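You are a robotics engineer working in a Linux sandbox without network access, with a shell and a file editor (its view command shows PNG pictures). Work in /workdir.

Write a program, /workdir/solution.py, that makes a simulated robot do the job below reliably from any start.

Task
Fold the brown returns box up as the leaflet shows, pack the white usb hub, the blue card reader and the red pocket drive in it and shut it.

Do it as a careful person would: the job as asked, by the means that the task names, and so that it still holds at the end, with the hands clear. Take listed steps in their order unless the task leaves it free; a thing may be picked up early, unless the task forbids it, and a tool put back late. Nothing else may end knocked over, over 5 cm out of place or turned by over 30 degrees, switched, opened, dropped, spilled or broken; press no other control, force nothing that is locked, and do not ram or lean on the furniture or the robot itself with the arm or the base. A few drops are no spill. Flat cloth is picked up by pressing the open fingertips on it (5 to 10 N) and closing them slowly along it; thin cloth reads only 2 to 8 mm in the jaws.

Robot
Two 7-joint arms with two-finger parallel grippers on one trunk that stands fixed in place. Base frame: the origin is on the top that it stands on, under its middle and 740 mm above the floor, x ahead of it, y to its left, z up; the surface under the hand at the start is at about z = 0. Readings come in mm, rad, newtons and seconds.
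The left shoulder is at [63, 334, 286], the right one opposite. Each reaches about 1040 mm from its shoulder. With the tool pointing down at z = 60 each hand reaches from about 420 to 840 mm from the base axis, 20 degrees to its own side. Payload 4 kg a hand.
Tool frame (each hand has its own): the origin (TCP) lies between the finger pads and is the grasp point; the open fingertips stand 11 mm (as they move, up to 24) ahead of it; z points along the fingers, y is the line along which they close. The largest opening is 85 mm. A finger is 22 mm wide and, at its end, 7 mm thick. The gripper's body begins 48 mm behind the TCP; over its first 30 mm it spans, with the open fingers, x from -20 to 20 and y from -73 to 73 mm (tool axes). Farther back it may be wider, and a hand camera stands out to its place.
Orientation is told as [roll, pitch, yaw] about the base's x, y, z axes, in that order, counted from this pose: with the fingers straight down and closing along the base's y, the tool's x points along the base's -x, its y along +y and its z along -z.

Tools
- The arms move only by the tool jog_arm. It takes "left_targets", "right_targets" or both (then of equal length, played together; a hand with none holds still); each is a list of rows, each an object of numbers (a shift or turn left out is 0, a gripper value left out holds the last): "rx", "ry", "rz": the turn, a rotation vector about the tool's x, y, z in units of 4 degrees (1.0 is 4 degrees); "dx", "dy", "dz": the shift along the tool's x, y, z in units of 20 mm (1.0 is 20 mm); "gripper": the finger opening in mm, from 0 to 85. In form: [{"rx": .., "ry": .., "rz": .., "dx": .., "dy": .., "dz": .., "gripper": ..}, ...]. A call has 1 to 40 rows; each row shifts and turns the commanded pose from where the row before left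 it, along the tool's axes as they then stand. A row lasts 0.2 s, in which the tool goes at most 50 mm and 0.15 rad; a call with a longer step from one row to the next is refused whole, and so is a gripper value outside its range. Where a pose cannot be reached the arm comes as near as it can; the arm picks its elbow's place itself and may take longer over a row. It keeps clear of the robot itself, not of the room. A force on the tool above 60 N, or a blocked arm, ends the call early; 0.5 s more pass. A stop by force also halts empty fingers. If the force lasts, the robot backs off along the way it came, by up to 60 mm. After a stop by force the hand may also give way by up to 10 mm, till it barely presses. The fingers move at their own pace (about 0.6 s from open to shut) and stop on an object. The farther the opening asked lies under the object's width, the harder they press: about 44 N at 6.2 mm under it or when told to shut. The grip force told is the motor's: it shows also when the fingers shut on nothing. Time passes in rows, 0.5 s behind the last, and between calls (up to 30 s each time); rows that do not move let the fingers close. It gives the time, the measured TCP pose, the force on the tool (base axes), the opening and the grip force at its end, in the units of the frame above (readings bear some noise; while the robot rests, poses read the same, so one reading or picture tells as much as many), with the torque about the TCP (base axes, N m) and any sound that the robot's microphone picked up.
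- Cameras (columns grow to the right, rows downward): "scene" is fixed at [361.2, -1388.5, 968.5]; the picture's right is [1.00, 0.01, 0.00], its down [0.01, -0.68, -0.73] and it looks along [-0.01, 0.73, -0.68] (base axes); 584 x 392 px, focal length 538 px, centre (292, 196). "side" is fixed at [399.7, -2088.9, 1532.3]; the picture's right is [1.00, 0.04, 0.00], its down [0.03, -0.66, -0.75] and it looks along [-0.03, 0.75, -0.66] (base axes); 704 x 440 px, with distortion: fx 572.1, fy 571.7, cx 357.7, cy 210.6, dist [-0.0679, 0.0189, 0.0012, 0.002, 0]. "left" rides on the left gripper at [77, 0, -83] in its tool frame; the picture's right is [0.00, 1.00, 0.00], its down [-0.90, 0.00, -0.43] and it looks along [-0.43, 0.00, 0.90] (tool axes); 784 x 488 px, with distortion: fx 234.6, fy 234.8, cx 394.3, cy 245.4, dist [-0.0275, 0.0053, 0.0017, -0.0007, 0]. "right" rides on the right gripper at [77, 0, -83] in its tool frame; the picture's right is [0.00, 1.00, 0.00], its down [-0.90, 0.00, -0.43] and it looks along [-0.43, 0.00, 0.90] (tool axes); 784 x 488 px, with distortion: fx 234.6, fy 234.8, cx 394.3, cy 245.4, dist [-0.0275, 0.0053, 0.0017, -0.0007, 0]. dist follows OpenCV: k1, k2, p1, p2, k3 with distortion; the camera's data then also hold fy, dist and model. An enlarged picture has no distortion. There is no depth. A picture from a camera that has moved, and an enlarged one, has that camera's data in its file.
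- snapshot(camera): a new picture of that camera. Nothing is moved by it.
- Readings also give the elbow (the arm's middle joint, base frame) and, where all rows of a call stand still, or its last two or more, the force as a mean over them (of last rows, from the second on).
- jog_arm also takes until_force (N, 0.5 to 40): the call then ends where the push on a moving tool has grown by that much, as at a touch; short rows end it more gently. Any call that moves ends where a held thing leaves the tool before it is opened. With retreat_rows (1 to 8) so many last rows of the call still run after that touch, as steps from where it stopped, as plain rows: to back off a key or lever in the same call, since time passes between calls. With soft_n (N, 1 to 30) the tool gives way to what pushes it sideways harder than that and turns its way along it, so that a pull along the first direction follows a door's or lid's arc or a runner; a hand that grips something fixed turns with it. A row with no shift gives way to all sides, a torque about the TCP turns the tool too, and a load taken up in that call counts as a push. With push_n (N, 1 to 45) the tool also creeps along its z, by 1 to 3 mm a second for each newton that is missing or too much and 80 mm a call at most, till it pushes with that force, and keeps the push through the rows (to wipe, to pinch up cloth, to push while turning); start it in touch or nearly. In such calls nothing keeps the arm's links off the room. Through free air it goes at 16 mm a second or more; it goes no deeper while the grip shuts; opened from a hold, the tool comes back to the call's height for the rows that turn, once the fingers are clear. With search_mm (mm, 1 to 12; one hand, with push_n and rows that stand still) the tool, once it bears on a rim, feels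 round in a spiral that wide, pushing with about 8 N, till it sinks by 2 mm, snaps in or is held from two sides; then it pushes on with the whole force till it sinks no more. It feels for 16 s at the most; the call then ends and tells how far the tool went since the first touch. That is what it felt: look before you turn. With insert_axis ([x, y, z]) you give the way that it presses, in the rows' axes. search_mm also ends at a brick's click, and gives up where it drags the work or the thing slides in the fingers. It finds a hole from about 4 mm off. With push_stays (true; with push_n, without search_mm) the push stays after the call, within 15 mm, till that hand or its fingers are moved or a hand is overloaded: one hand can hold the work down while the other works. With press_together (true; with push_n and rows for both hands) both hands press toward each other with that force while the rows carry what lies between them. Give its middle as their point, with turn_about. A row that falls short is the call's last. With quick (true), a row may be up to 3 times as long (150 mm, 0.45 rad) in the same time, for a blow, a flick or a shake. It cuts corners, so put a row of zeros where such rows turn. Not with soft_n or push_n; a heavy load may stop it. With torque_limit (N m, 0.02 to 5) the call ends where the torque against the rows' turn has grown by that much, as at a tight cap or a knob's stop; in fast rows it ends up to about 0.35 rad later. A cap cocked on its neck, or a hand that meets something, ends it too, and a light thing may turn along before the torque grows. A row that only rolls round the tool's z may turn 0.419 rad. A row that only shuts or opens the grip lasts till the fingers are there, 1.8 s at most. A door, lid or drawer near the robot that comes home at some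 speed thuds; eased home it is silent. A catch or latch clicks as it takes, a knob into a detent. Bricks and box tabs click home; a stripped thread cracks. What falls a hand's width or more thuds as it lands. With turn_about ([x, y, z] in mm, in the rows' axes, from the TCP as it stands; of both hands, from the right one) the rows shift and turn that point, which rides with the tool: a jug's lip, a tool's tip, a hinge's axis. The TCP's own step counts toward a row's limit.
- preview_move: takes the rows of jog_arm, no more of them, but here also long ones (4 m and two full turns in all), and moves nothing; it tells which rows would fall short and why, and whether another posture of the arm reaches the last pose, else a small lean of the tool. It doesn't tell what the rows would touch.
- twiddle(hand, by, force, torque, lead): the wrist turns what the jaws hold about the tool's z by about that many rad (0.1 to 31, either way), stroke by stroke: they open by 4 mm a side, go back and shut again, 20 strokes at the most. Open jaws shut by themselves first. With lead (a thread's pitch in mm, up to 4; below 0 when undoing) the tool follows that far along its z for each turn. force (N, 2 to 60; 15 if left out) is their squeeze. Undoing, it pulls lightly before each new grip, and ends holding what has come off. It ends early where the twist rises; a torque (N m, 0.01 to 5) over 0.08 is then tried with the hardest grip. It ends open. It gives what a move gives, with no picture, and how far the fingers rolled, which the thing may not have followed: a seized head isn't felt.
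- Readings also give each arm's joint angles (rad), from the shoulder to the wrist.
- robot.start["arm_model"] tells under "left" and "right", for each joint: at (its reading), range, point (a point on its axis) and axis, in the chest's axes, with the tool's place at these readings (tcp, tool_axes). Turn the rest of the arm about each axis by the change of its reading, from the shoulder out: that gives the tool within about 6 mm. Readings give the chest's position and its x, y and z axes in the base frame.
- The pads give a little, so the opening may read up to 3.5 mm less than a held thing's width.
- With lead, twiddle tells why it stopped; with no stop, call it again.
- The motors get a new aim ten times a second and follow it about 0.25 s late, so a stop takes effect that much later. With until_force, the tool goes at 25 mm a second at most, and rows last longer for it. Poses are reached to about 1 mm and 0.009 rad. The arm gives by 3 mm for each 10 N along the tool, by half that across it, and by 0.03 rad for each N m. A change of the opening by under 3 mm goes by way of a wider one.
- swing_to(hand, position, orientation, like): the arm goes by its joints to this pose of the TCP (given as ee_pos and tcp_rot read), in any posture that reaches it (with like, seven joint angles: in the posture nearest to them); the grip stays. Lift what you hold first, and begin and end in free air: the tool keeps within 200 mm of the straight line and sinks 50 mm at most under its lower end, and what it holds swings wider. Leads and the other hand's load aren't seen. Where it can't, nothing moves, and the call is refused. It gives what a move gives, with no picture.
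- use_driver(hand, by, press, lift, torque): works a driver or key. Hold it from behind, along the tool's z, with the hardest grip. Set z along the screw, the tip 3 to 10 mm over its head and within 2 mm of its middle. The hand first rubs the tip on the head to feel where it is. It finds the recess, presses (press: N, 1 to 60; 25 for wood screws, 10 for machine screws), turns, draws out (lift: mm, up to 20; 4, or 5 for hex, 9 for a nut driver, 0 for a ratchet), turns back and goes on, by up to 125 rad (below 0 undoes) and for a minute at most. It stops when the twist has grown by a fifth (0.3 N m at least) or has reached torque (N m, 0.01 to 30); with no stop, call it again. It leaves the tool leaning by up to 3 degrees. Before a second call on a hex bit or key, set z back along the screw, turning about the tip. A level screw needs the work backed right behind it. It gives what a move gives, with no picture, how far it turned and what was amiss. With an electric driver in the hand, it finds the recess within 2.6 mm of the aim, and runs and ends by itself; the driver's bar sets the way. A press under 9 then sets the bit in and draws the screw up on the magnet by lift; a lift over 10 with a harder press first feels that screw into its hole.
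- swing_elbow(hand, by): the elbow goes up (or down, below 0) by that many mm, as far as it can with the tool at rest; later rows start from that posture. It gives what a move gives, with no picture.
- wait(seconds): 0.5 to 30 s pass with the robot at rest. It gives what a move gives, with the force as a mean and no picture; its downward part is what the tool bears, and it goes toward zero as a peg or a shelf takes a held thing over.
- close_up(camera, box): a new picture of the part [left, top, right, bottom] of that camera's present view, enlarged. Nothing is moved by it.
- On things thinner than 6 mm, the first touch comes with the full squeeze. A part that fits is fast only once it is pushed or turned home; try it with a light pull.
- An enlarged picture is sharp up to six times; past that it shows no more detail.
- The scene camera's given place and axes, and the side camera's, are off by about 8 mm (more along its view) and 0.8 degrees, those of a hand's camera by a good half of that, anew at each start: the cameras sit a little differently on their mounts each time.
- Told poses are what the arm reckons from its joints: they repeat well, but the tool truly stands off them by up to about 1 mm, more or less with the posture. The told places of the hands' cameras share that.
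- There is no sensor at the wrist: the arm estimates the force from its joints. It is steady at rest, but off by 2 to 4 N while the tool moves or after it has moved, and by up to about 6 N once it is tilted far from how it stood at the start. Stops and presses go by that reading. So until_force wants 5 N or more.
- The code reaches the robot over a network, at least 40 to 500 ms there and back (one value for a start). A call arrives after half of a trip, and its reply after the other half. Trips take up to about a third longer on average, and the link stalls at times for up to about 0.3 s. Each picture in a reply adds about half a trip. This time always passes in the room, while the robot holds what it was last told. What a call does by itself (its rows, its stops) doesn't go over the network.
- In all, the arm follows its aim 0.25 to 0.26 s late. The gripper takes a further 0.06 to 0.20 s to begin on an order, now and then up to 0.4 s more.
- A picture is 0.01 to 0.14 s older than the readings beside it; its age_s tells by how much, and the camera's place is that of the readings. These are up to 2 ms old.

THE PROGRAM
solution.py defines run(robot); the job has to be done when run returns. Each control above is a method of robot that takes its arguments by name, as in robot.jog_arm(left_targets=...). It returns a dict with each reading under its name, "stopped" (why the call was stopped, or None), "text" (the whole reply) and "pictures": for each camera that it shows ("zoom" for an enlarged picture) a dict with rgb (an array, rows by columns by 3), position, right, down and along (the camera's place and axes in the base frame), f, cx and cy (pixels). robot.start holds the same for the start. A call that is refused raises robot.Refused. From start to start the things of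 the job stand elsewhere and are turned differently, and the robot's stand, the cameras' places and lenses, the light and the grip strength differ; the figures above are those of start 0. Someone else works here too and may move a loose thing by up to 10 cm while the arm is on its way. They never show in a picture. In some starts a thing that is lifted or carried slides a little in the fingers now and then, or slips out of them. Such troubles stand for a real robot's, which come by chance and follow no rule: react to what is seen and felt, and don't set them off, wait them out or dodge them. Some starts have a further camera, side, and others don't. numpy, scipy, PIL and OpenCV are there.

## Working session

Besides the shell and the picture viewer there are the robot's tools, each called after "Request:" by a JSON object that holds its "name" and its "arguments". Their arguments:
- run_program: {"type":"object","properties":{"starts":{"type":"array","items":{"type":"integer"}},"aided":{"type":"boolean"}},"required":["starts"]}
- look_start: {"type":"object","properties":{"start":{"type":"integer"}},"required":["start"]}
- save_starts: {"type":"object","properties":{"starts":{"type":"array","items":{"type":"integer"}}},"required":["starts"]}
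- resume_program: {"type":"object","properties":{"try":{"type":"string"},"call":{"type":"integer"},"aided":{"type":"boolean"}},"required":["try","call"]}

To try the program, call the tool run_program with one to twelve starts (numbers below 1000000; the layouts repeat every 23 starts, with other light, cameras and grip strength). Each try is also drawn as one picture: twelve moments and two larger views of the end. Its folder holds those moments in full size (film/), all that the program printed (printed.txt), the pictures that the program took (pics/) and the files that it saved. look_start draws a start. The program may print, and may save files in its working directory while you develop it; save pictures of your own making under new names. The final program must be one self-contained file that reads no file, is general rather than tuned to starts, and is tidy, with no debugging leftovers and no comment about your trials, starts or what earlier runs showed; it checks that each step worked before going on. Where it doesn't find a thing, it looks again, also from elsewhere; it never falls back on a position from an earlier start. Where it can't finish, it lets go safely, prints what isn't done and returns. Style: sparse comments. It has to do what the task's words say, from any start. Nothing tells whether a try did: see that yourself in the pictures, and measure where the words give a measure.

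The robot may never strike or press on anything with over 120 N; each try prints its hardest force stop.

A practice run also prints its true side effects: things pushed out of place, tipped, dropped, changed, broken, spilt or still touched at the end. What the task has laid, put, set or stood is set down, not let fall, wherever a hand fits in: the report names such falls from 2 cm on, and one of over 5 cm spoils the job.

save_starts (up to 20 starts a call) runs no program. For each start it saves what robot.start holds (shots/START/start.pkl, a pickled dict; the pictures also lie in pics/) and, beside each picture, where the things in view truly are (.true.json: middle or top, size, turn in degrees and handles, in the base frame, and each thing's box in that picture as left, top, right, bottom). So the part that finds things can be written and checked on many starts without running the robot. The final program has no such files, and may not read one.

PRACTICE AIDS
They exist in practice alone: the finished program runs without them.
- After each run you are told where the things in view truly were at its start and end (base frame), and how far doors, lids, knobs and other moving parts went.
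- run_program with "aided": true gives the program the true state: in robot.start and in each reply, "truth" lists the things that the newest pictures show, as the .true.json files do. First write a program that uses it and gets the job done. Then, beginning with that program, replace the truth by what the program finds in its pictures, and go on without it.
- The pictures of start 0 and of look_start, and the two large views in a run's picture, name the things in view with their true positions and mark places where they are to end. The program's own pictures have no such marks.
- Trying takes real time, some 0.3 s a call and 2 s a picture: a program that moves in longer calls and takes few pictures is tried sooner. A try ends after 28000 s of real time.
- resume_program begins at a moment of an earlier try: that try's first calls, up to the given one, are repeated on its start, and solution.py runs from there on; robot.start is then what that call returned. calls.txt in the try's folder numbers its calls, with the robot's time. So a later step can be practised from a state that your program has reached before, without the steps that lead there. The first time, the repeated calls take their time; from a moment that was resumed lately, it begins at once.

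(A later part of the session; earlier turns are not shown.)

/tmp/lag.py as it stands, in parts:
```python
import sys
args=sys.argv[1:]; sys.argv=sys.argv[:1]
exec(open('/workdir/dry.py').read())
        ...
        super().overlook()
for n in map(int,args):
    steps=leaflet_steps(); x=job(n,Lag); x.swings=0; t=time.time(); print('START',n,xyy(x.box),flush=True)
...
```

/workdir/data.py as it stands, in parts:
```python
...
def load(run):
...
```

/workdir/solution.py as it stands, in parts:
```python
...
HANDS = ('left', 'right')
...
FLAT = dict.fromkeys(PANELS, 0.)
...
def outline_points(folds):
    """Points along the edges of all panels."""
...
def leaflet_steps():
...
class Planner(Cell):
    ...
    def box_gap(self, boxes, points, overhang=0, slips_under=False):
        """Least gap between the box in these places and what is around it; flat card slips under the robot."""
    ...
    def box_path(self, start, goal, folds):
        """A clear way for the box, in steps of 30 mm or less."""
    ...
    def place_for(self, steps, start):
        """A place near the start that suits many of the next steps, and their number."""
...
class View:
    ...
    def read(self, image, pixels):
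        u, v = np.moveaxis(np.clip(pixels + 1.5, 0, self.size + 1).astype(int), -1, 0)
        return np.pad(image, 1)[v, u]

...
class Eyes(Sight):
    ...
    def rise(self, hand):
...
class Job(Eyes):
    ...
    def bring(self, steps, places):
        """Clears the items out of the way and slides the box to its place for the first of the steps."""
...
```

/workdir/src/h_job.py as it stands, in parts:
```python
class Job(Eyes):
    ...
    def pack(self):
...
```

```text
truly, at the end (base frame, mm): brown returns box middle [383.0, -379.0, 2.0], turned 51.0 degrees; white usb hub middle [342.0, -347.0, 12.0], turned 51.0 degrees; brown returns box inside top [381.0, -378.0, 3.0], turned 51.0 degrees; blue card reader middle [417.0, -347.0, 12.0], turned -129.0 degrees; red pocket drive middle [366.0, -412.0, 11.0], turned 50.0 degrees; brown returns box lid middle [378.0, -375.0, 51.0], turned to 94.3 degrees (shut 90.0, open 0.0); brown returns box back wall middle [318.0, -328.0, 28.0], turned to 88.2 degrees (shut 90.0, open 0.0); brown returns box left back ear middle [279.0, -383.0, 28.0], turned to 89.5 degrees (shut 90.0, open 0.0); brown returns box right back ear middle [363.0, -277.0, 28.0], turned to 89.5 degrees (shut 90.0, open 0.0); brown returns box left lid wing middle [323.0, -447.0, 31.0], turned to 94.4 degrees (shut 90.0, open 0.0); brown returns box left side middle [323.0, -455.0, 28.0], turned to 89.7 degrees (shut 90.0, open 0.0); brown returns box wall top middle [444.0, -428.0, 55.0], turned to 84.0 degrees (shut 90.0, open 0.0); brown returns box right lid wing middle [436.0, -305.0, 31.0], turned to 93.9 degrees (shut 90.0, open 0.0); brown returns box right side middle [443.0, -303.0, 28.0], turned to 89.7 degrees (shut 90.0, open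 0.0); brown returns box lid flap middle [438.0, -423.0, 26.0], turned to 85.6 degrees (shut 90.0, open 0.0); brown returns box inner wall middle [441.0, -426.0, 29.0], turned to 95.2 degrees (shut 90.0, open 0.0)
truly, parts that move: brown returns box wall top turns from 90 (shut) to 0 (open) degrees: -0 at the start, -0 to 98.2 on the way, 84 at the end; brown returns box front wall turns from 90 (shut) to 0 (open) degrees: -0 at the start, -0 to 91.2 on the way, 89.5 at the end; brown returns box inner wall turns from 90 (shut) to 0 (open) degrees: -0 at the start, -0 to 108.6 on the way, 95.2 at the end; brown returns box left front ear turns from 90 (shut) to 0 (open) degrees: -0 at the start, -28 to 144.4 on the way, 89.6 at the end; brown returns box right front ear turns from 90 (shut) to 0 (open) degrees: -0 at the start, -20.6 to 145.9 on the way, 89.6 at the end; brown returns box left side turns from 90 (shut) to 0 (open) degrees: 0 at the start, 0 to 146.9 on the way, 89.7 at the end; brown returns box right side turns from 90 (shut) to 0 (open) degrees: 0 at the start, 0 to 143.6 on the way, 89.7 at the end; brown returns box back wall turns from 90 (shut) to 0 (open) degrees: -0 at the start, -1.2 to 90.5 on the way, 88.2 at the end
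Trouble: the right hand holds 0 mm in place of 42
The box is folded, packed and shut.

start 330: the program ran to its end; ended at 1643 s after 598 calls; force stops 0; side effects: none; picture: runs/077_start330/film.png
truly, at the start (base frame, mm): brown returns box middle [166.0, 127.0, 2.0], turned 3.0 degrees; white usb hub middle [63.0, -221.0, 9.0], turned 40.0 degrees; brown returns box inside top [166.0, 129.0, 3.0], turned 3.0 degrees; blue card reader middle [254.0, -170.0, 9.0], turned 6.0 degrees; red pocket drive middle [420.0, -66.0, 8.0], turned -102.0 degrees; box leaflet middle [459.0, 229.0, 133.0], turned -72.0 degrees; brown returns box right front ear middle [294.0, 25.0, 2.0], turned to -0.0 degrees (shut 90.0, open 0.0); brown returns box right side middle [289.0, 133.0, 2.0], turned to 0.0 degrees (shut 90.0, open 0.0); brown returns box right back ear middle [284.0, 240.0, 2.0], turned to 0.0 degrees (shut 90.0, open 0.0); brown returns box inner wall middle [174.0, -41.0, 2.0], turned to -0.0 degrees (shut 90.0, open 0.0); brown returns box wall top middle [173.0, -11.0, 2.0], turned to -0.0 degrees (shut 90.0, open 0.0); brown returns box front wall middle [171.0, 19.0, 2.0], turned to -0.0 degrees (shut 90.0, open 0.0); brown returns box right lid wing middle [268.0, 347.0, 2.0], turned to 0.0 degrees (shut 90.0, open 0.0); brown returns box back wall middle [161.0, 235.0, 2.0], turned to -0.0 degrees (shut 90.0, open 0.0)
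truly, at the end (base frame, mm): brown returns box middle [411.0, -309.0, 2.0], turned 45.0 degrees; white usb hub middle [377.0, -269.0, 12.0], turned -135.0 degrees; brown returns box inside top [410.0, -308.0, 3.0], turned 45.0 degrees; blue card reader middle [449.0, -281.0, 12.0], turned 44.0 degrees; red pocket drive middle [389.0, -341.0, 11.0], turned -137.0 degrees; brown returns box wall top middle [467.0, -365.0, 55.0], turned to 83.2 degrees (shut 90.0, open 0.0); brown returns box lid middle [407.0, -304.0, 51.0], turned to 94.5 degrees (shut 90.0, open 0.0); brown returns box back wall middle [353.0, -250.0, 28.0], turned to 87.9 degrees (shut 90.0, open 0.0); brown returns box front wall middle [469.0, -367.0, 28.0], turned to 89.5 degrees (shut 90.0, open 0.0); brown returns box inner wall middle [464.0, -362.0, 29.0], turned to 96.0 degrees (shut 90.0, open 0.0); brown returns box left front ear middle [419.0, -412.0, 28.0], turned to 89.6 degrees (shut 90.0, open 0.0); brown returns box lid flap middle [461.0, -359.0, 26.0], turned to 85.3 degrees (shut 90.0, open 0.0); brown returns box left back ear middle [308.0, -301.0, 28.0], turned to 89.5 degrees (shut 90.0, open 0.0); brown returns box right lid wing middle [473.0, -242.0, 31.0], turned to 92.5 degrees (shut 90.0, open 0.0); brown returns box right front ear middle [514.0, -317.0, 28.0], turned to 89.6 degrees (shut 90.0, open 0.0); brown returns box right side middle [480.0, -241.0, 28.0], turned to 89.7 degrees (shut 90.0, open 0.0)
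truly, parts that move: brown returns box right front ear turns from 90 (shut) to 0 (open) degrees: -0 at the start, -27.9 to 145.7 on the way, 89.6 at the end; brown returns box right side turns from 90 (shut) to 0 (open) degrees: 0 at the start, 0 to 146.6 on the way, 89.7 at the end; brown returns box right back ear turns from 90 (shut) to 0 (open) degrees: 0 at the start, -27.9 to 145.8 on the way, 89.5 at the end; brown returns box inner wall turns from 90 (shut) to 0 (open) degrees: -0 at the start, -0 to 108 on the way, 96 at the end; brown returns box wall top turns from 90 (shut) to 0 (open) degrees: -0 at the start, -0.3 to 97.9 on the way, 83.2 at the end; brown returns box front wall turns from 90 (shut) to 0 (open) degrees: -0 at the start, -0.1 to 90.7 on the way, 89.5 at the end; brown returns box right lid wing turns from 90 (shut) to 0 (open) degrees: 0 at the start, 0 to 156.2 on the way, 92.5 at the end; brown returns box back wall turns from 90 (shut) to 0 (open) degrees: -0 at the start, -1.5 to 90.5 on the way, 87.9 at the end
Trouble: the right hand was stopped: stopped in row 11 (right hand): the held thing left the tool; the commanded pose
The box is folded, packed and shut.

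start 331: the program ran to its end; ended at 1625 s after 619 calls; force stops 0; side effects: none; picture: runs/077_start331/film.png
truly, at the start (base frame, mm): brown returns box middle [91.0, 168.0, 2.0], turned -1.0 degrees; white usb hub middle [32.0, -98.0, 9.0], turned -180.0 degrees; brown returns box inside top [91.0, 170.0, 3.0], turned -1.0 degrees; blue card reader middle [317.0, 6.0, 9.0], turned 72.0 degrees; red pocket drive middle [314.0, -154.0, 8.0], turned -103.0 degrees; box leaflet middle [506.0, 244.0, 133.0], turned -88.0 degrees; brown returns box right front ear middle [213.0, 59.0, 2.0], turned to -0.0 degrees (shut 90.0, open 0.0); brown returns box right side middle [214.0, 166.0, 2.0], turned to 0.0 degrees (shut 90.0, open 0.0); brown returns box inner wall middle [89.0, 1.0, 2.0], turned to -0.0 degrees (shut 90.0, open 0.0); brown returns box wall top middle [89.0, 30.0, 2.0], turned to -0.0 degrees (shut 90.0, open 0.0); brown returns box front wall middle [90.0, 60.0, 2.0], turned to -0.0 degrees (shut 90.0, open 0.0); brown returns box right back ear middle [216.0, 274.0, 2.0], turned to 0.0 degrees (shut 90.0, open 0.0)
truly, at the end (base frame, mm): brown returns box middle [303.0, -169.0, 2.0], turned -164.0 degrees; white usb hub middle [319.0, -223.0, 12.0], turned -164.0 degrees; brown returns box inside top [303.0, -171.0, 3.0], turned -164.0 degrees; blue card reader middle [258.0, -178.0, 12.0], turned 16.0 degrees; red pocket drive middle [336.0, -155.0, 11.0], turned -166.0 degrees; brown returns box wall top middle [281.0, -94.0, 55.0], turned to 83.1 degrees (shut 90.0, open 0.0); brown returns box lid middle [305.0, -176.0, 51.0], turned to 94.7 degrees (shut 90.0, open 0.0); brown returns box inner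 wall middle [282.0, -97.0, 29.0], turned to 96.1 degrees (shut 90.0, open 0.0); brown returns box front wall middle [280.0, -90.0, 28.0], turned to 89.5 degrees (shut 90.0, open 0.0); brown returns box lid flap middle [284.0, -102.0, 26.0], turned to 85.1 degrees (shut 90.0, open 0.0); brown returns box right front ear middle [217.0, -112.0, 28.0], turned to 89.6 degrees (shut 90.0, open 0.0); brown returns box right lid wing middle [217.0, -198.0, 31.0], turned to 95.3 degrees (shut 90.0, open 0.0); brown returns box right side middle [210.0, -196.0, 28.0], turned to 89.7 degrees (shut 90.0, open 0.0); brown returns box left lid wing middle [392.0, -149.0, 31.0], turned to 90.4 degrees (shut 90.0, open 0.0); brown returns box left side middle [396.0, -143.0, 28.0], turned to 89.7 degrees (shut 90.0, open 0.0); brown returns box back wall middle [325.0, -249.0, 28.0], turned to 87.8 degrees (shut 90.0, open 0.0)
truly, parts that move: brown returns box right front ear turns from 90 (shut) to 0 (open) degrees: -0 at the start, -25 to 145.1 on the way, 89.6 at the end; brown returns box right side turns from 90 (shut) to 0 (open) degrees: 0 at the start, 0 to 145.2 on the way, 89.7 at the end; brown returns box inner wall turns from 90 (shut) to 0 (open) degrees: -0 at the start, -0 to 110.1 on the way, 96.1 at the end; brown returns box wall top turns from 90 (shut) to 0 (open) degrees: -0 at the start, -0.3 to 98.4 on the way, 83.1 at the end; brown returns box front wall turns from 90 (shut) to 0 (open) degrees: -0 at the start, -0.1 to 91.5 on the way, 89.5 at the end; brown returns box right back ear turns from 90 (shut) to 0 (open) degrees: 0 at the start, -25 to 145.1 on the way, 89.5 at the end; brown returns box back wall turns from 90 (shut) to 0 (open) degrees: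 -0 at the start, -0.6 to 90.5 on the way, 87.8 at the end; brown returns box right lid wing turns from 90 (shut) to 0 (open) degrees: 0 at the start, 0 to 161.7 on the way, 95.3 at the end
The box is folded, packed and shut.

start 332: the program ran to its end; ended at 1744 s after 648 calls; force stops 0; side effects: none; picture: runs/077_start332/film.png
truly, at the start (base frame, mm): brown returns box middle [90.0, 153.0, 2.0], turned 7.0 degrees; white usb hub middle [77.0, -205.0, 9.0], turned -117.0 degrees; brown returns box inside top [90.0, 154.0, 3.0], turned 7.0 degrees; blue card reader middle [348.0, -153.0, 9.0], turned -114.0 degrees; red pocket drive middle [274.0, -63.0, 8.0], turned -2.0 degrees; box leaflet middle [470.0, 228.0, 133.0], turned -76.0 degrees; brown returns box right front ear middle [225.0, 61.0, 2.0], turned to -0.0 degrees (shut 90.0, open 0.0); brown returns box right side middle [212.0, 167.0, 2.0], turned to 0.0 degrees (shut 90.0, open 0.0); brown returns box right back ear middle [199.0, 274.0, 2.0], turned to 0.0 degrees (shut 90.0, open 0.0)
truly, at the end (base frame, mm): brown returns box middle [296.0, -163.0, 2.0], turned -166.0 degrees; white usb hub middle [310.0, -212.0, 12.0], turned -167.0 degrees; brown returns box inside top [297.0, -165.0, 3.0], turned -166.0 degrees; blue card reader middle [246.0, -167.0, 12.0], turned 14.0 degrees; red pocket drive middle [331.0, -146.0, 11.0], turned 12.0 degrees; brown returns box wall top middle [277.0, -87.0, 55.0], turned to 82.7 degrees (shut 90.0, open 0.0); brown returns box lid middle [298.0, -170.0, 51.0], turned to 94.7 degrees (shut 90.0, open 0.0); brown returns box inner wall middle [278.0, -91.0, 29.0], turned to 96.4 degrees (shut 90.0, open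 0.0); brown returns box front wall middle [276.0, -84.0, 28.0], turned to 89.5 degrees (shut 90.0, open 0.0); brown returns box lid flap middle [279.0, -95.0, 26.0], turned to 85.1 degrees (shut 90.0, open 0.0); brown returns box right front ear middle [212.0, -104.0, 28.0], turned to 89.6 degrees (shut 90.0, open 0.0); brown returns box right lid wing middle [208.0, -190.0, 31.0], turned to 91.0 degrees (shut 90.0, open 0.0); brown returns box right side middle [202.0, -187.0, 28.0], turned to 89.7 degrees (shut 90.0, open 0.0); brown returns box left lid wing middle [385.0, -145.0, 31.0], turned to 93.2 degrees (shut 90.0, open 0.0); brown returns box left side middle [390.0, -139.0, 28.0], turned to 89.7 degrees (shut 90.0, open 0.0); brown returns box back wall middle [316.0, -243.0, 28.0], turned to 87.8 degrees (shut 90.0, open 0.0)
truly, parts that move: brown returns box right front ear turns from 90 (shut) to 0 (open) degrees: -0 at the start, -26.9 to 145 on the way, 89.6 at the end; brown returns box right side turns from 90 (shut) to 0 (open) degrees: 0 at the start, 0 to 145.8 on the way, 89.7 at the end; brown returns box right back ear turns from 90 (shut) to 0 (open) degrees: 0 at the start, -26.8 to 144.9 on the way, 89.5 at the end; brown returns box back wall turns from 90 (shut) to 0 (open) degrees: -0 at the start, -1.3 to 90.5 on the way, 87.8 at the end; brown returns box right lid wing turns from 90 (shut) to 0 (open) degrees: 0 at the start, 0 to 154 on the way, 91 at the end; brown returns box lid turns from 90 (shut) to 0 (open) degrees: 0 at the start, -0.1 to 94.7 on the way, 94.7 at the end; brown returns box front wall turns from 90 (shut) to 0 (open) degrees: -0 at the start, -0 to 91.2 on the way, 89.5 at the end; brown returns box left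 back ear turns from 90 (shut) to 0 (open) degrees: 0 at the start, -23.4 to 146 on the way, 89.5 at the end
Trouble: no free way for the right hand
The box is folded, packed and shut.

start 333: the program ran to its end; ended at 1729 s after 673 calls; force stops 0; side effects: none; picture: runs/077_start333/film.png
truly, at the start (base frame, mm): brown returns box middle [282.0, -450.0, 2.0], turned 64.0 degrees; white usb hub middle [520.0, -627.0, 9.0], turned -24.0 degrees; brown returns box inside top [280.0, -449.0, 3.0], turned 64.0 degrees; blue card reader middle [548.0, -411.0, 9.0], turned -44.0 degrees; red pocket drive middle [660.0, -374.0, 8.0], turned 8.0 degrees; box leaflet middle [498.0, -107.0, 133.0], turned -41.0 degrees; brown returns box inner wall middle [432.0, -525.0, 2.0], turned to -0.0 degrees (shut 90.0, open 0.0); brown returns box wall top middle [405.0, -511.0, 2.0], turned to -0.0 degrees (shut 90.0, open 0.0); brown returns box front wall middle [379.0, -498.0, 2.0], turned to -0.0 degrees (shut 90.0, open 0.0); brown returns box left front ear middle [323.0, -608.0, 2.0], turned to -0.0 degrees (shut 90.0, open 0.0); brown returns box right front ear middle [433.0, -388.0, 2.0], turned to -0.0 degrees (shut 90.0, open 0.0); brown returns box left side middle [227.0, -560.0, 2.0], turned to 0.0 degrees (shut 90.0, open 0.0); brown returns box right side middle [337.0, -340.0, 2.0], turned to 0.0 degrees (shut 90.0, open 0.0); brown returns box right back ear middle [240.0, -292.0, 2.0], turned to 0.0 degrees (shut 90.0, open 0.0); brown returns box back wall middle [185.0, -402.0, 2.0], turned to -0.0 degrees (shut 90.0, open 0.0); brown returns box left back ear middle [131.0, -512.0, 2.0], turned to 0.0 degrees (shut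 90.0, open 0.0)
truly, at the end (base frame, mm): brown returns box middle [355.0, -360.0, 2.0], turned 171.0 degrees; white usb hub middle [347.0, -413.0, 12.0], turned 170.0 degrees; brown returns box inside top [355.0, -362.0, 3.0], turned 171.0 degrees; blue card reader middle [312.0, -348.0, 12.0], turned 171.0 degrees; red pocket drive middle [396.0, -359.0, 11.0], turned -11.0 degrees; brown returns box wall top middle [367.0, -283.0, 55.0], turned to 84.1 degrees (shut 90.0, open 0.0); brown returns box lid middle [354.0, -367.0, 52.0], turned to 94.3 degrees (shut 90.0, open 0.0); brown returns box inner wall middle [367.0, -287.0, 29.0], turned to 95.1 degrees (shut 90.0, open 0.0); brown returns box front wall middle [368.0, -280.0, 28.0], turned to 89.5 degrees (shut 90.0, open 0.0); brown returns box lid flap middle [366.0, -291.0, 27.0], turned to 85.4 degrees (shut 90.0, open 0.0); brown returns box right front ear middle [301.0, -273.0, 28.0], turned to 89.6 degrees (shut 90.0, open 0.0); brown returns box left front ear middle [434.0, -293.0, 28.0], turned to 89.6 degrees (shut 90.0, open 0.0); brown returns box right lid wing middle [265.0, -351.0, 31.0], turned to 92.0 degrees (shut 90.0, open 0.0); brown returns box right side middle [260.0, -346.0, 28.0], turned to 89.7 degrees (shut 90.0, open 0.0); brown returns box left lid wing middle [445.0, -379.0, 31.0], turned to 91.0 degrees (shut 90.0, open 0.0); brown returns box left side middle [451.0, -375.0, 28.0], turned to 89.7 degrees (shut 90.0, open 0.0)
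truly, parts that move: brown returns box inner wall turns from 90 (shut) to 0 (open) degrees: -0 at the start, -0.1 to 108.9 on the way, 95.1 at the end; brown returns box wall top turns from 90 (shut) to 0 (open) degrees: -0 at the start, -0 to 98.7 on the way, 84.1 at the end; brown returns box front wall turns from 90 (shut) to 0 (open) degrees: -0 at the start, -0 to 91.1 on the way, 89.5 at the end; brown returns box left front ear turns from 90 (shut) to 0 (open) degrees: -0 at the start, -25.7 to 145.2 on the way, 89.6 at the end; brown returns box right front ear turns from 90 (shut) to 0 (open) degrees: -0 at the start, -23 to 145 on the way, 89.6 at the end; brown returns box left side turns from 90 (shut) to 0 (open) degrees: 0 at the start, 0 to 145.4 on the way, 89.7 at the end; brown returns box right side turns from 90 (shut) to 0 (open) degrees: 0 at the start, 0 to 144.4 on the way, 89.7 at the end; brown returns box right back ear turns from 90 (shut) to 0 (open) degrees: 0 at the start, -23 to 146 on the way, 89.5 at the end
Trouble: the right hand was stopped: stopped in row 2 (right hand): the held thing left the tool; the commanded pose 
Trouble: the right hand was stopped: stopped in row 10 (right hand): the held thing left the tool; the commanded pose
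Trouble: the right hand was stopped: stopped in row 8 (right hand): the held thing left the tool; the commanded pose 
The box is folded, packed and shut.

start 345: the program ran to its end; ended at 1662 s after 641 calls; force stops 0; side effects: none; picture: runs/077_start345/film.png
truly, at the start (base frame, mm): brown returns box middle [245.0, -365.0, 2.0], turned 54.0 degrees; white usb hub middle [523.0, -701.0, 9.0], turned -44.0 degrees; brown returns box inside top [243.0, -364.0, 3.0], turned 54.0 degrees; blue card reader middle [529.0, -495.0, 9.0], turned 25.0 degrees; red pocket drive middle [661.0, -484.0, 8.0], turned 167.0 degrees; brown returns box inner wall middle [381.0, -462.0, 2.0], turned to -0.0 degrees (shut 90.0, open 0.0); brown returns box wall top middle [357.0, -445.0, 2.0], turned to -0.0 degrees (shut 90.0, open 0.0); box leaflet middle [486.0, -160.0, 133.0], turned -48.0 degrees; brown returns box front wall middle [333.0, -428.0, 2.0], turned to -0.0 degrees (shut 90.0, open 0.0); brown returns box left front ear middle [261.0, -527.0, 2.0], turned to -0.0 degrees (shut 90.0, open 0.0); brown returns box right front ear middle [404.0, -327.0, 2.0], turned to -0.0 degrees (shut 90.0, open 0.0); brown returns box left side middle [173.0, -465.0, 2.0], turned to 0.0 degrees (shut 90.0, open 0.0); brown returns box right back ear middle [229.0, -202.0, 2.0], turned to 0.0 degrees (shut 90.0, open 0.0); brown returns box right side middle [317.0, -264.0, 2.0], turned to 0.0 degrees (shut 90.0, open 0.0); brown returns box right lid wing middle [136.0, -148.0, 2.0], turned to 0.0 degrees (shut 90.0, open 0.0)
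truly, at the end (base frame, mm): brown returns box middle [333.0, -373.0, 2.0], turned 180.0 degrees; white usb hub middle [333.0, -426.0, 12.0], turned 179.0 degrees; brown returns box inside top [333.0, -374.0, 3.0], turned 180.0 degrees; blue card reader middle [284.0, -366.0, 12.0], turned 180.0 degrees; red pocket drive middle [373.0, -367.0, 11.0], turned -3.0 degrees; brown returns box wall top middle [334.0, -294.0, 55.0], turned to 83.9 degrees (shut 90.0, open 0.0); brown returns box lid middle [333.0, -380.0, 51.0], turned to 94.7 degrees (shut 90.0, open 0.0); brown returns box inner wall middle [334.0, -298.0, 29.0], turned to 95.3 degrees (shut 90.0, open 0.0); brown returns box front wall middle [334.0, -291.0, 28.0], turned to 89.5 degrees (shut 90.0, open 0.0); brown returns box lid flap middle [334.0, -303.0, 26.0], turned to 85.1 degrees (shut 90.0, open 0.0); brown returns box right front ear middle [267.0, -294.0, 28.0], turned to 89.6 degrees (shut 90.0, open 0.0); brown returns box left front ear middle [401.0, -295.0, 28.0], turned to 89.6 degrees (shut 90.0, open 0.0); brown returns box right lid wing middle [242.0, -377.0, 31.0], turned to 90.2 degrees (shut 90.0, open 0.0); brown returns box left lid wing middle [425.0, -378.0, 31.0], turned to 92.4 degrees (shut 90.0, open 0.0); brown returns box right side middle [237.0, -372.0, 28.0], turned to 89.7 degrees (shut 90.0, open 0.0); brown returns box left side middle [430.0, -373.0, 28.0], turned to 89.7 degrees (shut 90.0, open 0.0)
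truly, parts that move: brown returns box inner wall turns from 90 (shut) to 0 (open) degrees: -0 at the start, -0 to 109.1 on the way, 95.3 at the end; brown returns box wall top turns from 90 (shut) to 0 (open) degrees: -0 at the start, -0.2 to 98.6 on the way, 83.9 at the end; brown returns box front wall turns from 90 (shut) to 0 (open) degrees: -0 at the start, -0.1 to 91.2 on the way, 89.5 at the end; brown returns box left front ear turns from 90 (shut) to 0 (open) degrees: -0 at the start, -19.4 to 145.2 on the way, 89.6 at the end; brown returns box right front ear turns from 90 (shut) to 0 (open) degrees: -0 at the start, -27.1 to 145.1 on the way, 89.6 at the end; brown returns box left side turns from 90 (shut) to 0 (open) degrees: 0 at the start, 0 to 143.1 on the way, 89.7 at the end; brown returns box right back ear turns from 90 (shut) to 0 (open) degrees: 0 at the start, -27 to 145 on the way, 89.5 at the end; brown returns box right side turns from 90 (shut) to 0 (open) degrees: 0 at the start, 0 to 145.9 on the way, 89.7 at the end
Trouble: the right hand holds 0 mm in place of 50
The box is folded, packed and shut.

start 346: the program ran to its end; ended at 1913 s after 692 calls; force stops 0; side effects: none; picture: runs/077_start346/film.png
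truly, at the start (base frame, mm): brown returns box middle [147.0, 180.0, 2.0], turned 6.0 degrees; white usb hub middle [220.0, -244.0, 9.0], turned 34.0 degrees; brown returns box inside top [147.0, 181.0, 3.0], turned 6.0 degrees; blue card reader middle [8.0, -226.0, 9.0], turned 8.0 degrees; red pocket drive middle [169.0, -126.0, 8.0], turned 103.0 degrees; box leaflet middle [498.0, 158.0, 133.0], turned -84.0 degrees; brown returns box right front ear middle [280.0, 85.0, 2.0], turned to -0.0 degrees (shut 90.0, open 0.0); brown returns box right side middle [269.0, 192.0, 2.0], turned to 0.0 degrees (shut 90.0, open 0.0)
truly, at the end (base frame, mm): brown returns box middle [322.0, -182.0, 2.0], turned -172.0 degrees; brown returns box inside top [323.0, -184.0, 3.0], turned -172.0 degrees; blue card reader middle [277.0, -183.0, 12.0], turned 9.0 degrees; red pocket drive middle [364.0, -167.0, 11.0], turned 7.0 degrees; brown returns box lid middle [323.0, -189.0, 51.0], turned to 94.7 degrees (shut 90.0, open 0.0); brown returns box right lid wing middle [233.0, -200.0, 31.0], turned to 91.3 degrees (shut 90.0, open 0.0); brown returns box wall top middle [311.0, -104.0, 55.0], turned to 84.3 degrees (shut 90.0, open 0.0); brown returns box right side middle [227.0, -196.0, 28.0], turned to 89.7 degrees (shut 90.0, open 0.0); brown returns box right front ear middle [244.0, -114.0, 28.0], turned to 89.6 degrees (shut 90.0, open 0.0); brown returns box inner wall middle [311.0, -108.0, 29.0], turned to 94.9 degrees (shut 90.0, open 0.0); brown returns box right back ear middle [267.0, -270.0, 28.0], turned to 89.5 degrees (shut 90.0, open 0.0); brown returns box lid flap middle [312.0, -113.0, 26.0], turned to 85.1 degrees (shut 90.0, open 0.0); brown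 returns box front wall middle [310.0, -101.0, 28.0], turned to 89.5 degrees (shut 90.0, open 0.0); brown returns box back wall middle [334.0, -264.0, 28.0], turned to 87.8 degrees (shut 90.0, open 0.0); brown returns box left lid wing middle [414.0, -173.0, 31.0], turned to 89.1 degrees (shut 90.0, open 0.0); brown returns box left back ear middle [400.0, -250.0, 28.0], turned to 89.5 degrees (shut 90.0, open 0.0)
truly, parts that move: brown returns box right front ear turns from 90 (shut) to 0 (open) degrees: -0 at the start, -26.1 to 144.9 on the way, 89.6 at the end; brown returns box right side turns from 90 (shut) to 0 (open) degrees: 0 at the start, 0 to 145.6 on the way, 89.7 at the end; brown returns box right back ear turns from 90 (shut) to 0 (open) degrees: 0 at the start, -26 to 145.5 on the way, 89.5 at the end; brown returns box back wall turns from 90 (shut) to 0 (open) degrees: -0 at the start, -1.4 to 90.5 on the way, 87.8 at the end; brown returns box right lid wing turns from 90 (shut) to 0 (open) degrees: 0 at the start, 0 to 155.1 on the way, 91.3 at the end; brown returns box lid turns from 90 (shut) to 0 (open) degrees: 0 at the start, -0.3 to 94.7 on the way, 94.7 at the end; brown returns box front wall turns from 90 (shut) to 0 (open) degrees: -0 at the start, -0 to 90.8 on the way, 89.5 at the end; brown returns box left back ear turns from 90 (shut) to 0 (open) degrees: 0 at the start, -27.9 to 146.1 on the way, 89.5 at the end
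Trouble: no free way for the left hand
Trouble: the right hand was stopped: stopped in row 12 (right hand): the held thing left the tool; the commanded pose
The box is folded, packed and shut.
```

```bash
cd /workdir; cmp solution.py bak/solution_077.py && echo same; cat > /tmp/lag4.py <<'E'
import sys
args=sys.argv[1:]; sys.argv=sys.argv[:1]
src=open('/tmp/lag.py').read().split("for n in map(int,args)")[0].replace("args=sys.argv[1:]; sys.argv=sys.argv[:1]","")
exec(src)
n=4
steps=leaflet_steps(); x=job(n,Lag); x.swings=0; t=time.time(); print('START',n,xyy(x.box),flush=True)
for h in HANDS: x.rise(h)
x.items={}
f='/tmp/p4.pkl'
if not os.path.exists(f): pickle.dump(x.place_for(steps,x.box),open(f,'wb'))
P,c=pickle.load(open(f,'rb')); print('goal',xyy(P),c,time.time()-t,flush=True)
path=x.box_path(x.box,P,x.folds); print([xyy(T) for T in path]); print(x.box_gap(path,outline_points(FLAT),90,True).round(),flush=True)
try: x.bring(steps[:1],[P]); print('  OK',xyy(x.box),'%.0fs'%(time.time()-t),flush=True)
except Failed as e: print('  FAILED',e,flush=True)
E
./m eyes; cp solution.py /tmp/solution_dev.py; timeout 120 python3 /tmp/lag4.py; ./m final; cmp solution.py bak/solution_077.py && echo same
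```

```text
same
START 4 (146, 151, -6)
goal (394, -206, 75) 6 14.355097532272339
[(146, 151, -6), (141, 130, -3), (136, 110, 0), (140, 88, 2), (144, 66, 3), (148, 44, 5), (152, 22, 7), (156, 0, 8), (160, -22, 10), (164, -44, 12), (168, -66, 13), (172, -88, 15), (187, -98, 19), (203, -108, 24), (218, -117, 28), (234, -127, 32), (249, -135, 36), (264, -144, 41), (278, -152, 45), (295, -161, 48), (311, -170, 51), (328, -179, 55), (344, -188, 58), (360, -196, 61), (376, -205, 64), (391, -213, 68), (394, -206, 75)]
[ 0. 17. 21. 21. 21. 21. 21. 21. 21. 21. 21. 21. 21. 21. 21. 21. 21. 21. 21. 21. 21. 21. 21. 26. 45. 38. 21.]
   drag ('right', 2, 27) [ 0.  40.  13.9] -> (141, 130, -3) wanted (141, 130, -3) gap 17
   drag ('right', 4, 24) [ 0.  40.  13.9] -> (151, 57, 3) wanted (151, 57, 3) gap 19
   drag ('right', 3, 21) [  0.  110.   13.9] -> (158, 8, 7) wanted (158, 8, 7) gap 18
   drag ('left', 3, 19) [  -0.  -120.    13.9] -> (165, -40, 11) wanted (165, -40, 11) gap 20
   drag ('left', 3, 18) [  0.  -30.   13.9] -> (182, -73, 17) wanted (182, -73, 17) gap 20
   drag ('left', 5, 16) [  0.  -30.   13.9] -> (226, -122, 30) wanted (226, -122, 30) gap 23
   drag ('left', 12, 12) [  0.  110.   13.9] -> (390, -217, 69) wanted (394, -206, 75) gap 21
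  OK (390, -217, 69) 66s
same
```

View /workdir/runs/077_start326/film.png

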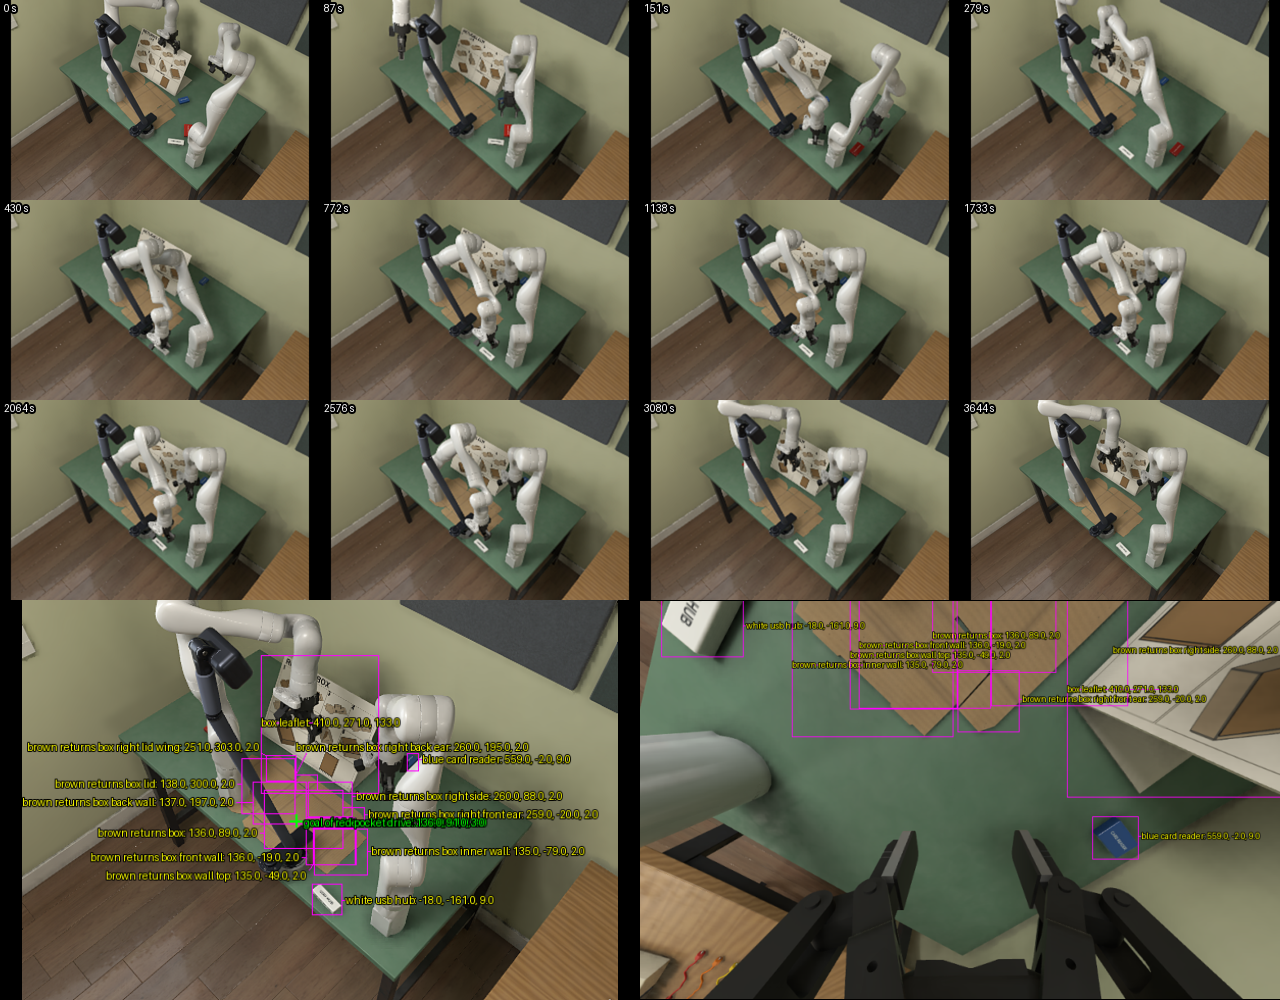

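View /workdir/runs/077_start327/film.png

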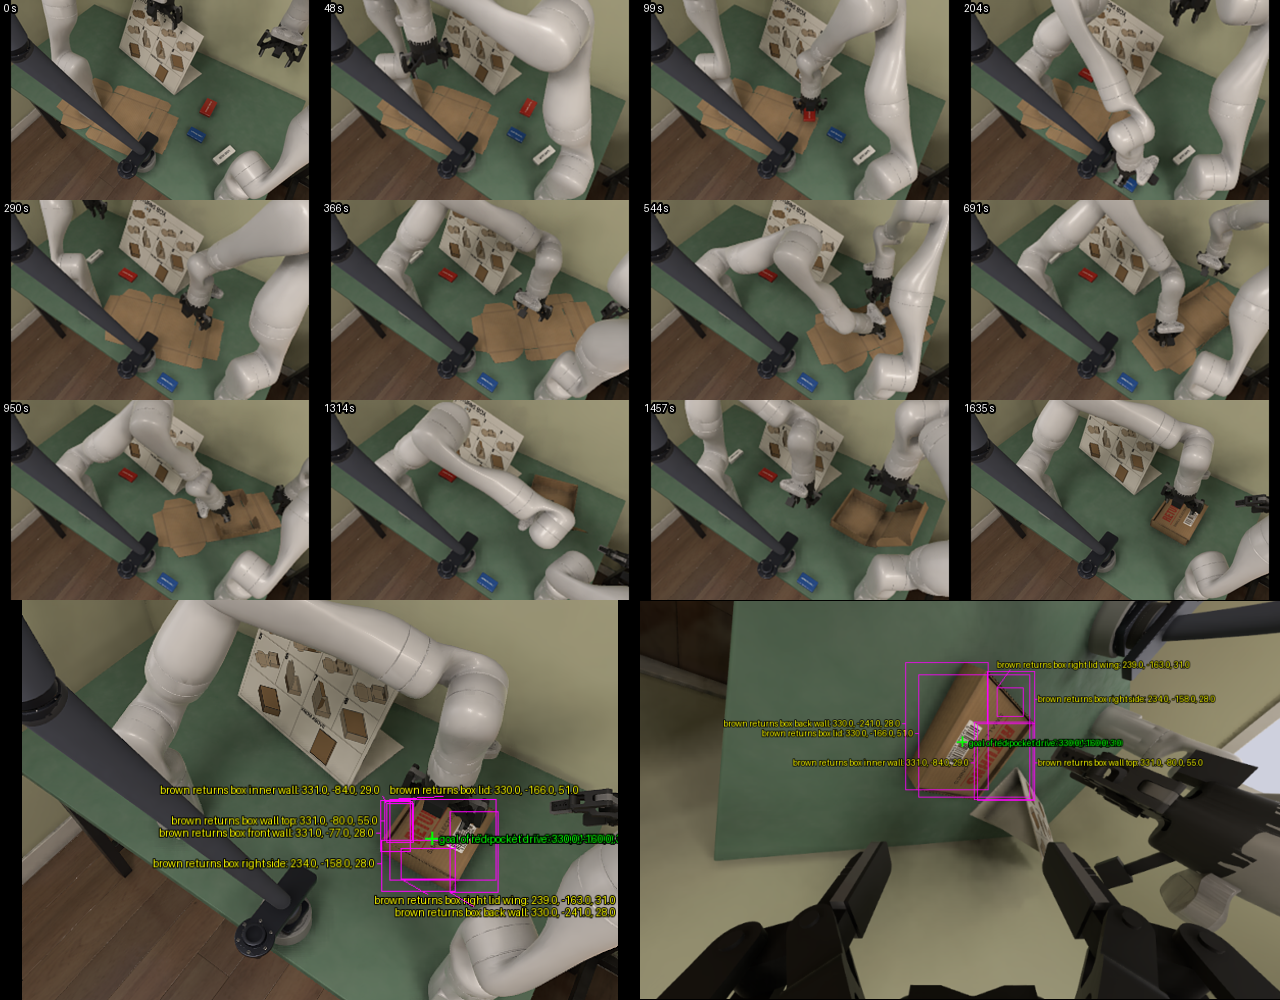

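View /workdir/runs/077_start346/film.png

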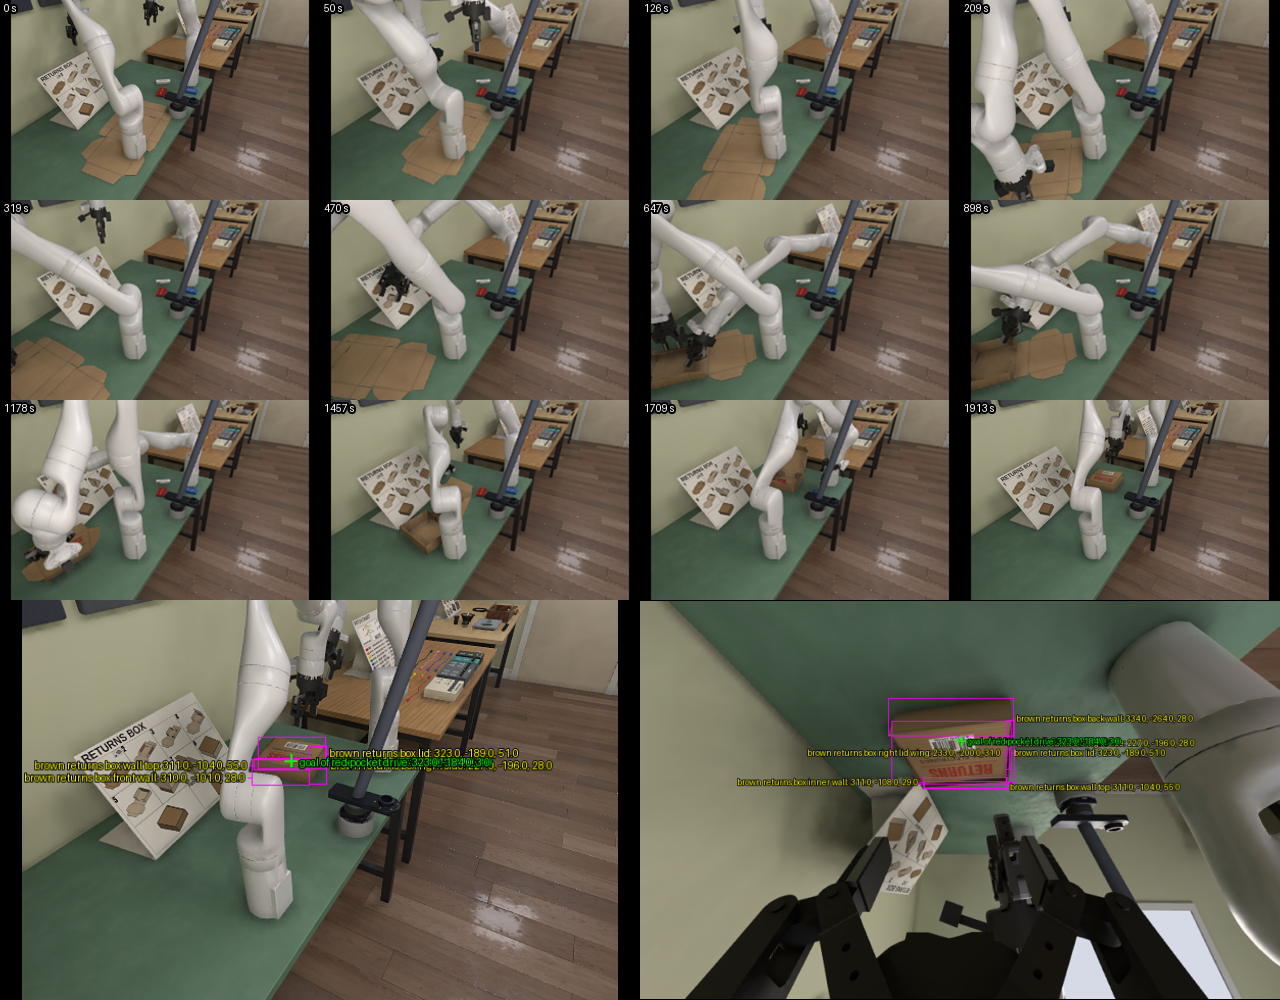

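```bash
cd /workdir; sed -n 150,200p runs/077_start326/calls.txt | cut -c1-80 | paste - - - | column -t; tail -32 runs/077_start326/calls.txt | paste - - - -; python3 - <<'E'
import glob
from PIL import Image
def sheet(fs,out,cols,w=392,h=244):
    im=Image.new('RGB',(cols*w,((len(fs)+cols-1)//cols)*h))
    for i,f in enumerate(fs): im.paste(Image.open(f).convert('RGB').resize((w,h)),((i%cols)*w,(i//cols)*h))
    im.save(out); print(out,[f.split('/')[-1] for f in fs])
g=lambda n:sorted(glob.glob('runs/077_start%d/pics/*.png'%n),key=lambda f:int(f.split('/')[-1].split('_')[0]))
p=g(326); k=len(p)//2; sheet(p[k:k+9],'v/l326.png',3)
sheet(g(327)[-8:-2]+g(346)[-8:-2],'v/pack.png',3)
E
```

```text
828 3511.2 s snapshot	829 3542.2 s swing_to	830 3542.3 s snapshot	831 3543.7 s jog_arm
832 3545.1 s jog_arm	833 3547.0 s jog_arm	834 3549.2 s jog_arm	835 3551.0 s jog_arm
836 3552.4 s jog_arm	837 3552.5 s snapshot	838 3583.4 s swing_to	839 3583.6 s snapshot
840 3585.2 s jog_arm	841 3586.6 s jog_arm	842 3588.5 s jog_arm	843 3590.8 s jog_arm
844 3592.6 s jog_arm	845 3594.1 s jog_arm	846 3594.2 s snapshot	847 3625.2 s swing_to
848 3625.3 s snapshot	849 3626.8 s jog_arm	850 3628.2 s jog_arm	851 3630.1 s jog_arm
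852 3632.3 s jog_arm	853 3634.1 s jog_arm	854 3635.7 s jog_arm	855 3635.8 s snapshot
856 3638.6 s swing_to	857 3643.0 s swing_to	858 3644.0 s jog_arm	859 3644.1 s snapshot
v/l326.png ['470_left.png', '478_left.png', '480_left.png', '487_left.png', '489_left.png', '496_left.png', '499_left.png', '506_left.png', '510_left.png']
v/pack.png ['647_left.png', '652_left.png', '656_right.png', '663_left.png', '664_right.png', '666_right.png', '712_left.png', '717_left.png', '720_right.png', '726_left.png', '727_right.png', '729_right.png']bash: column: command not found
```

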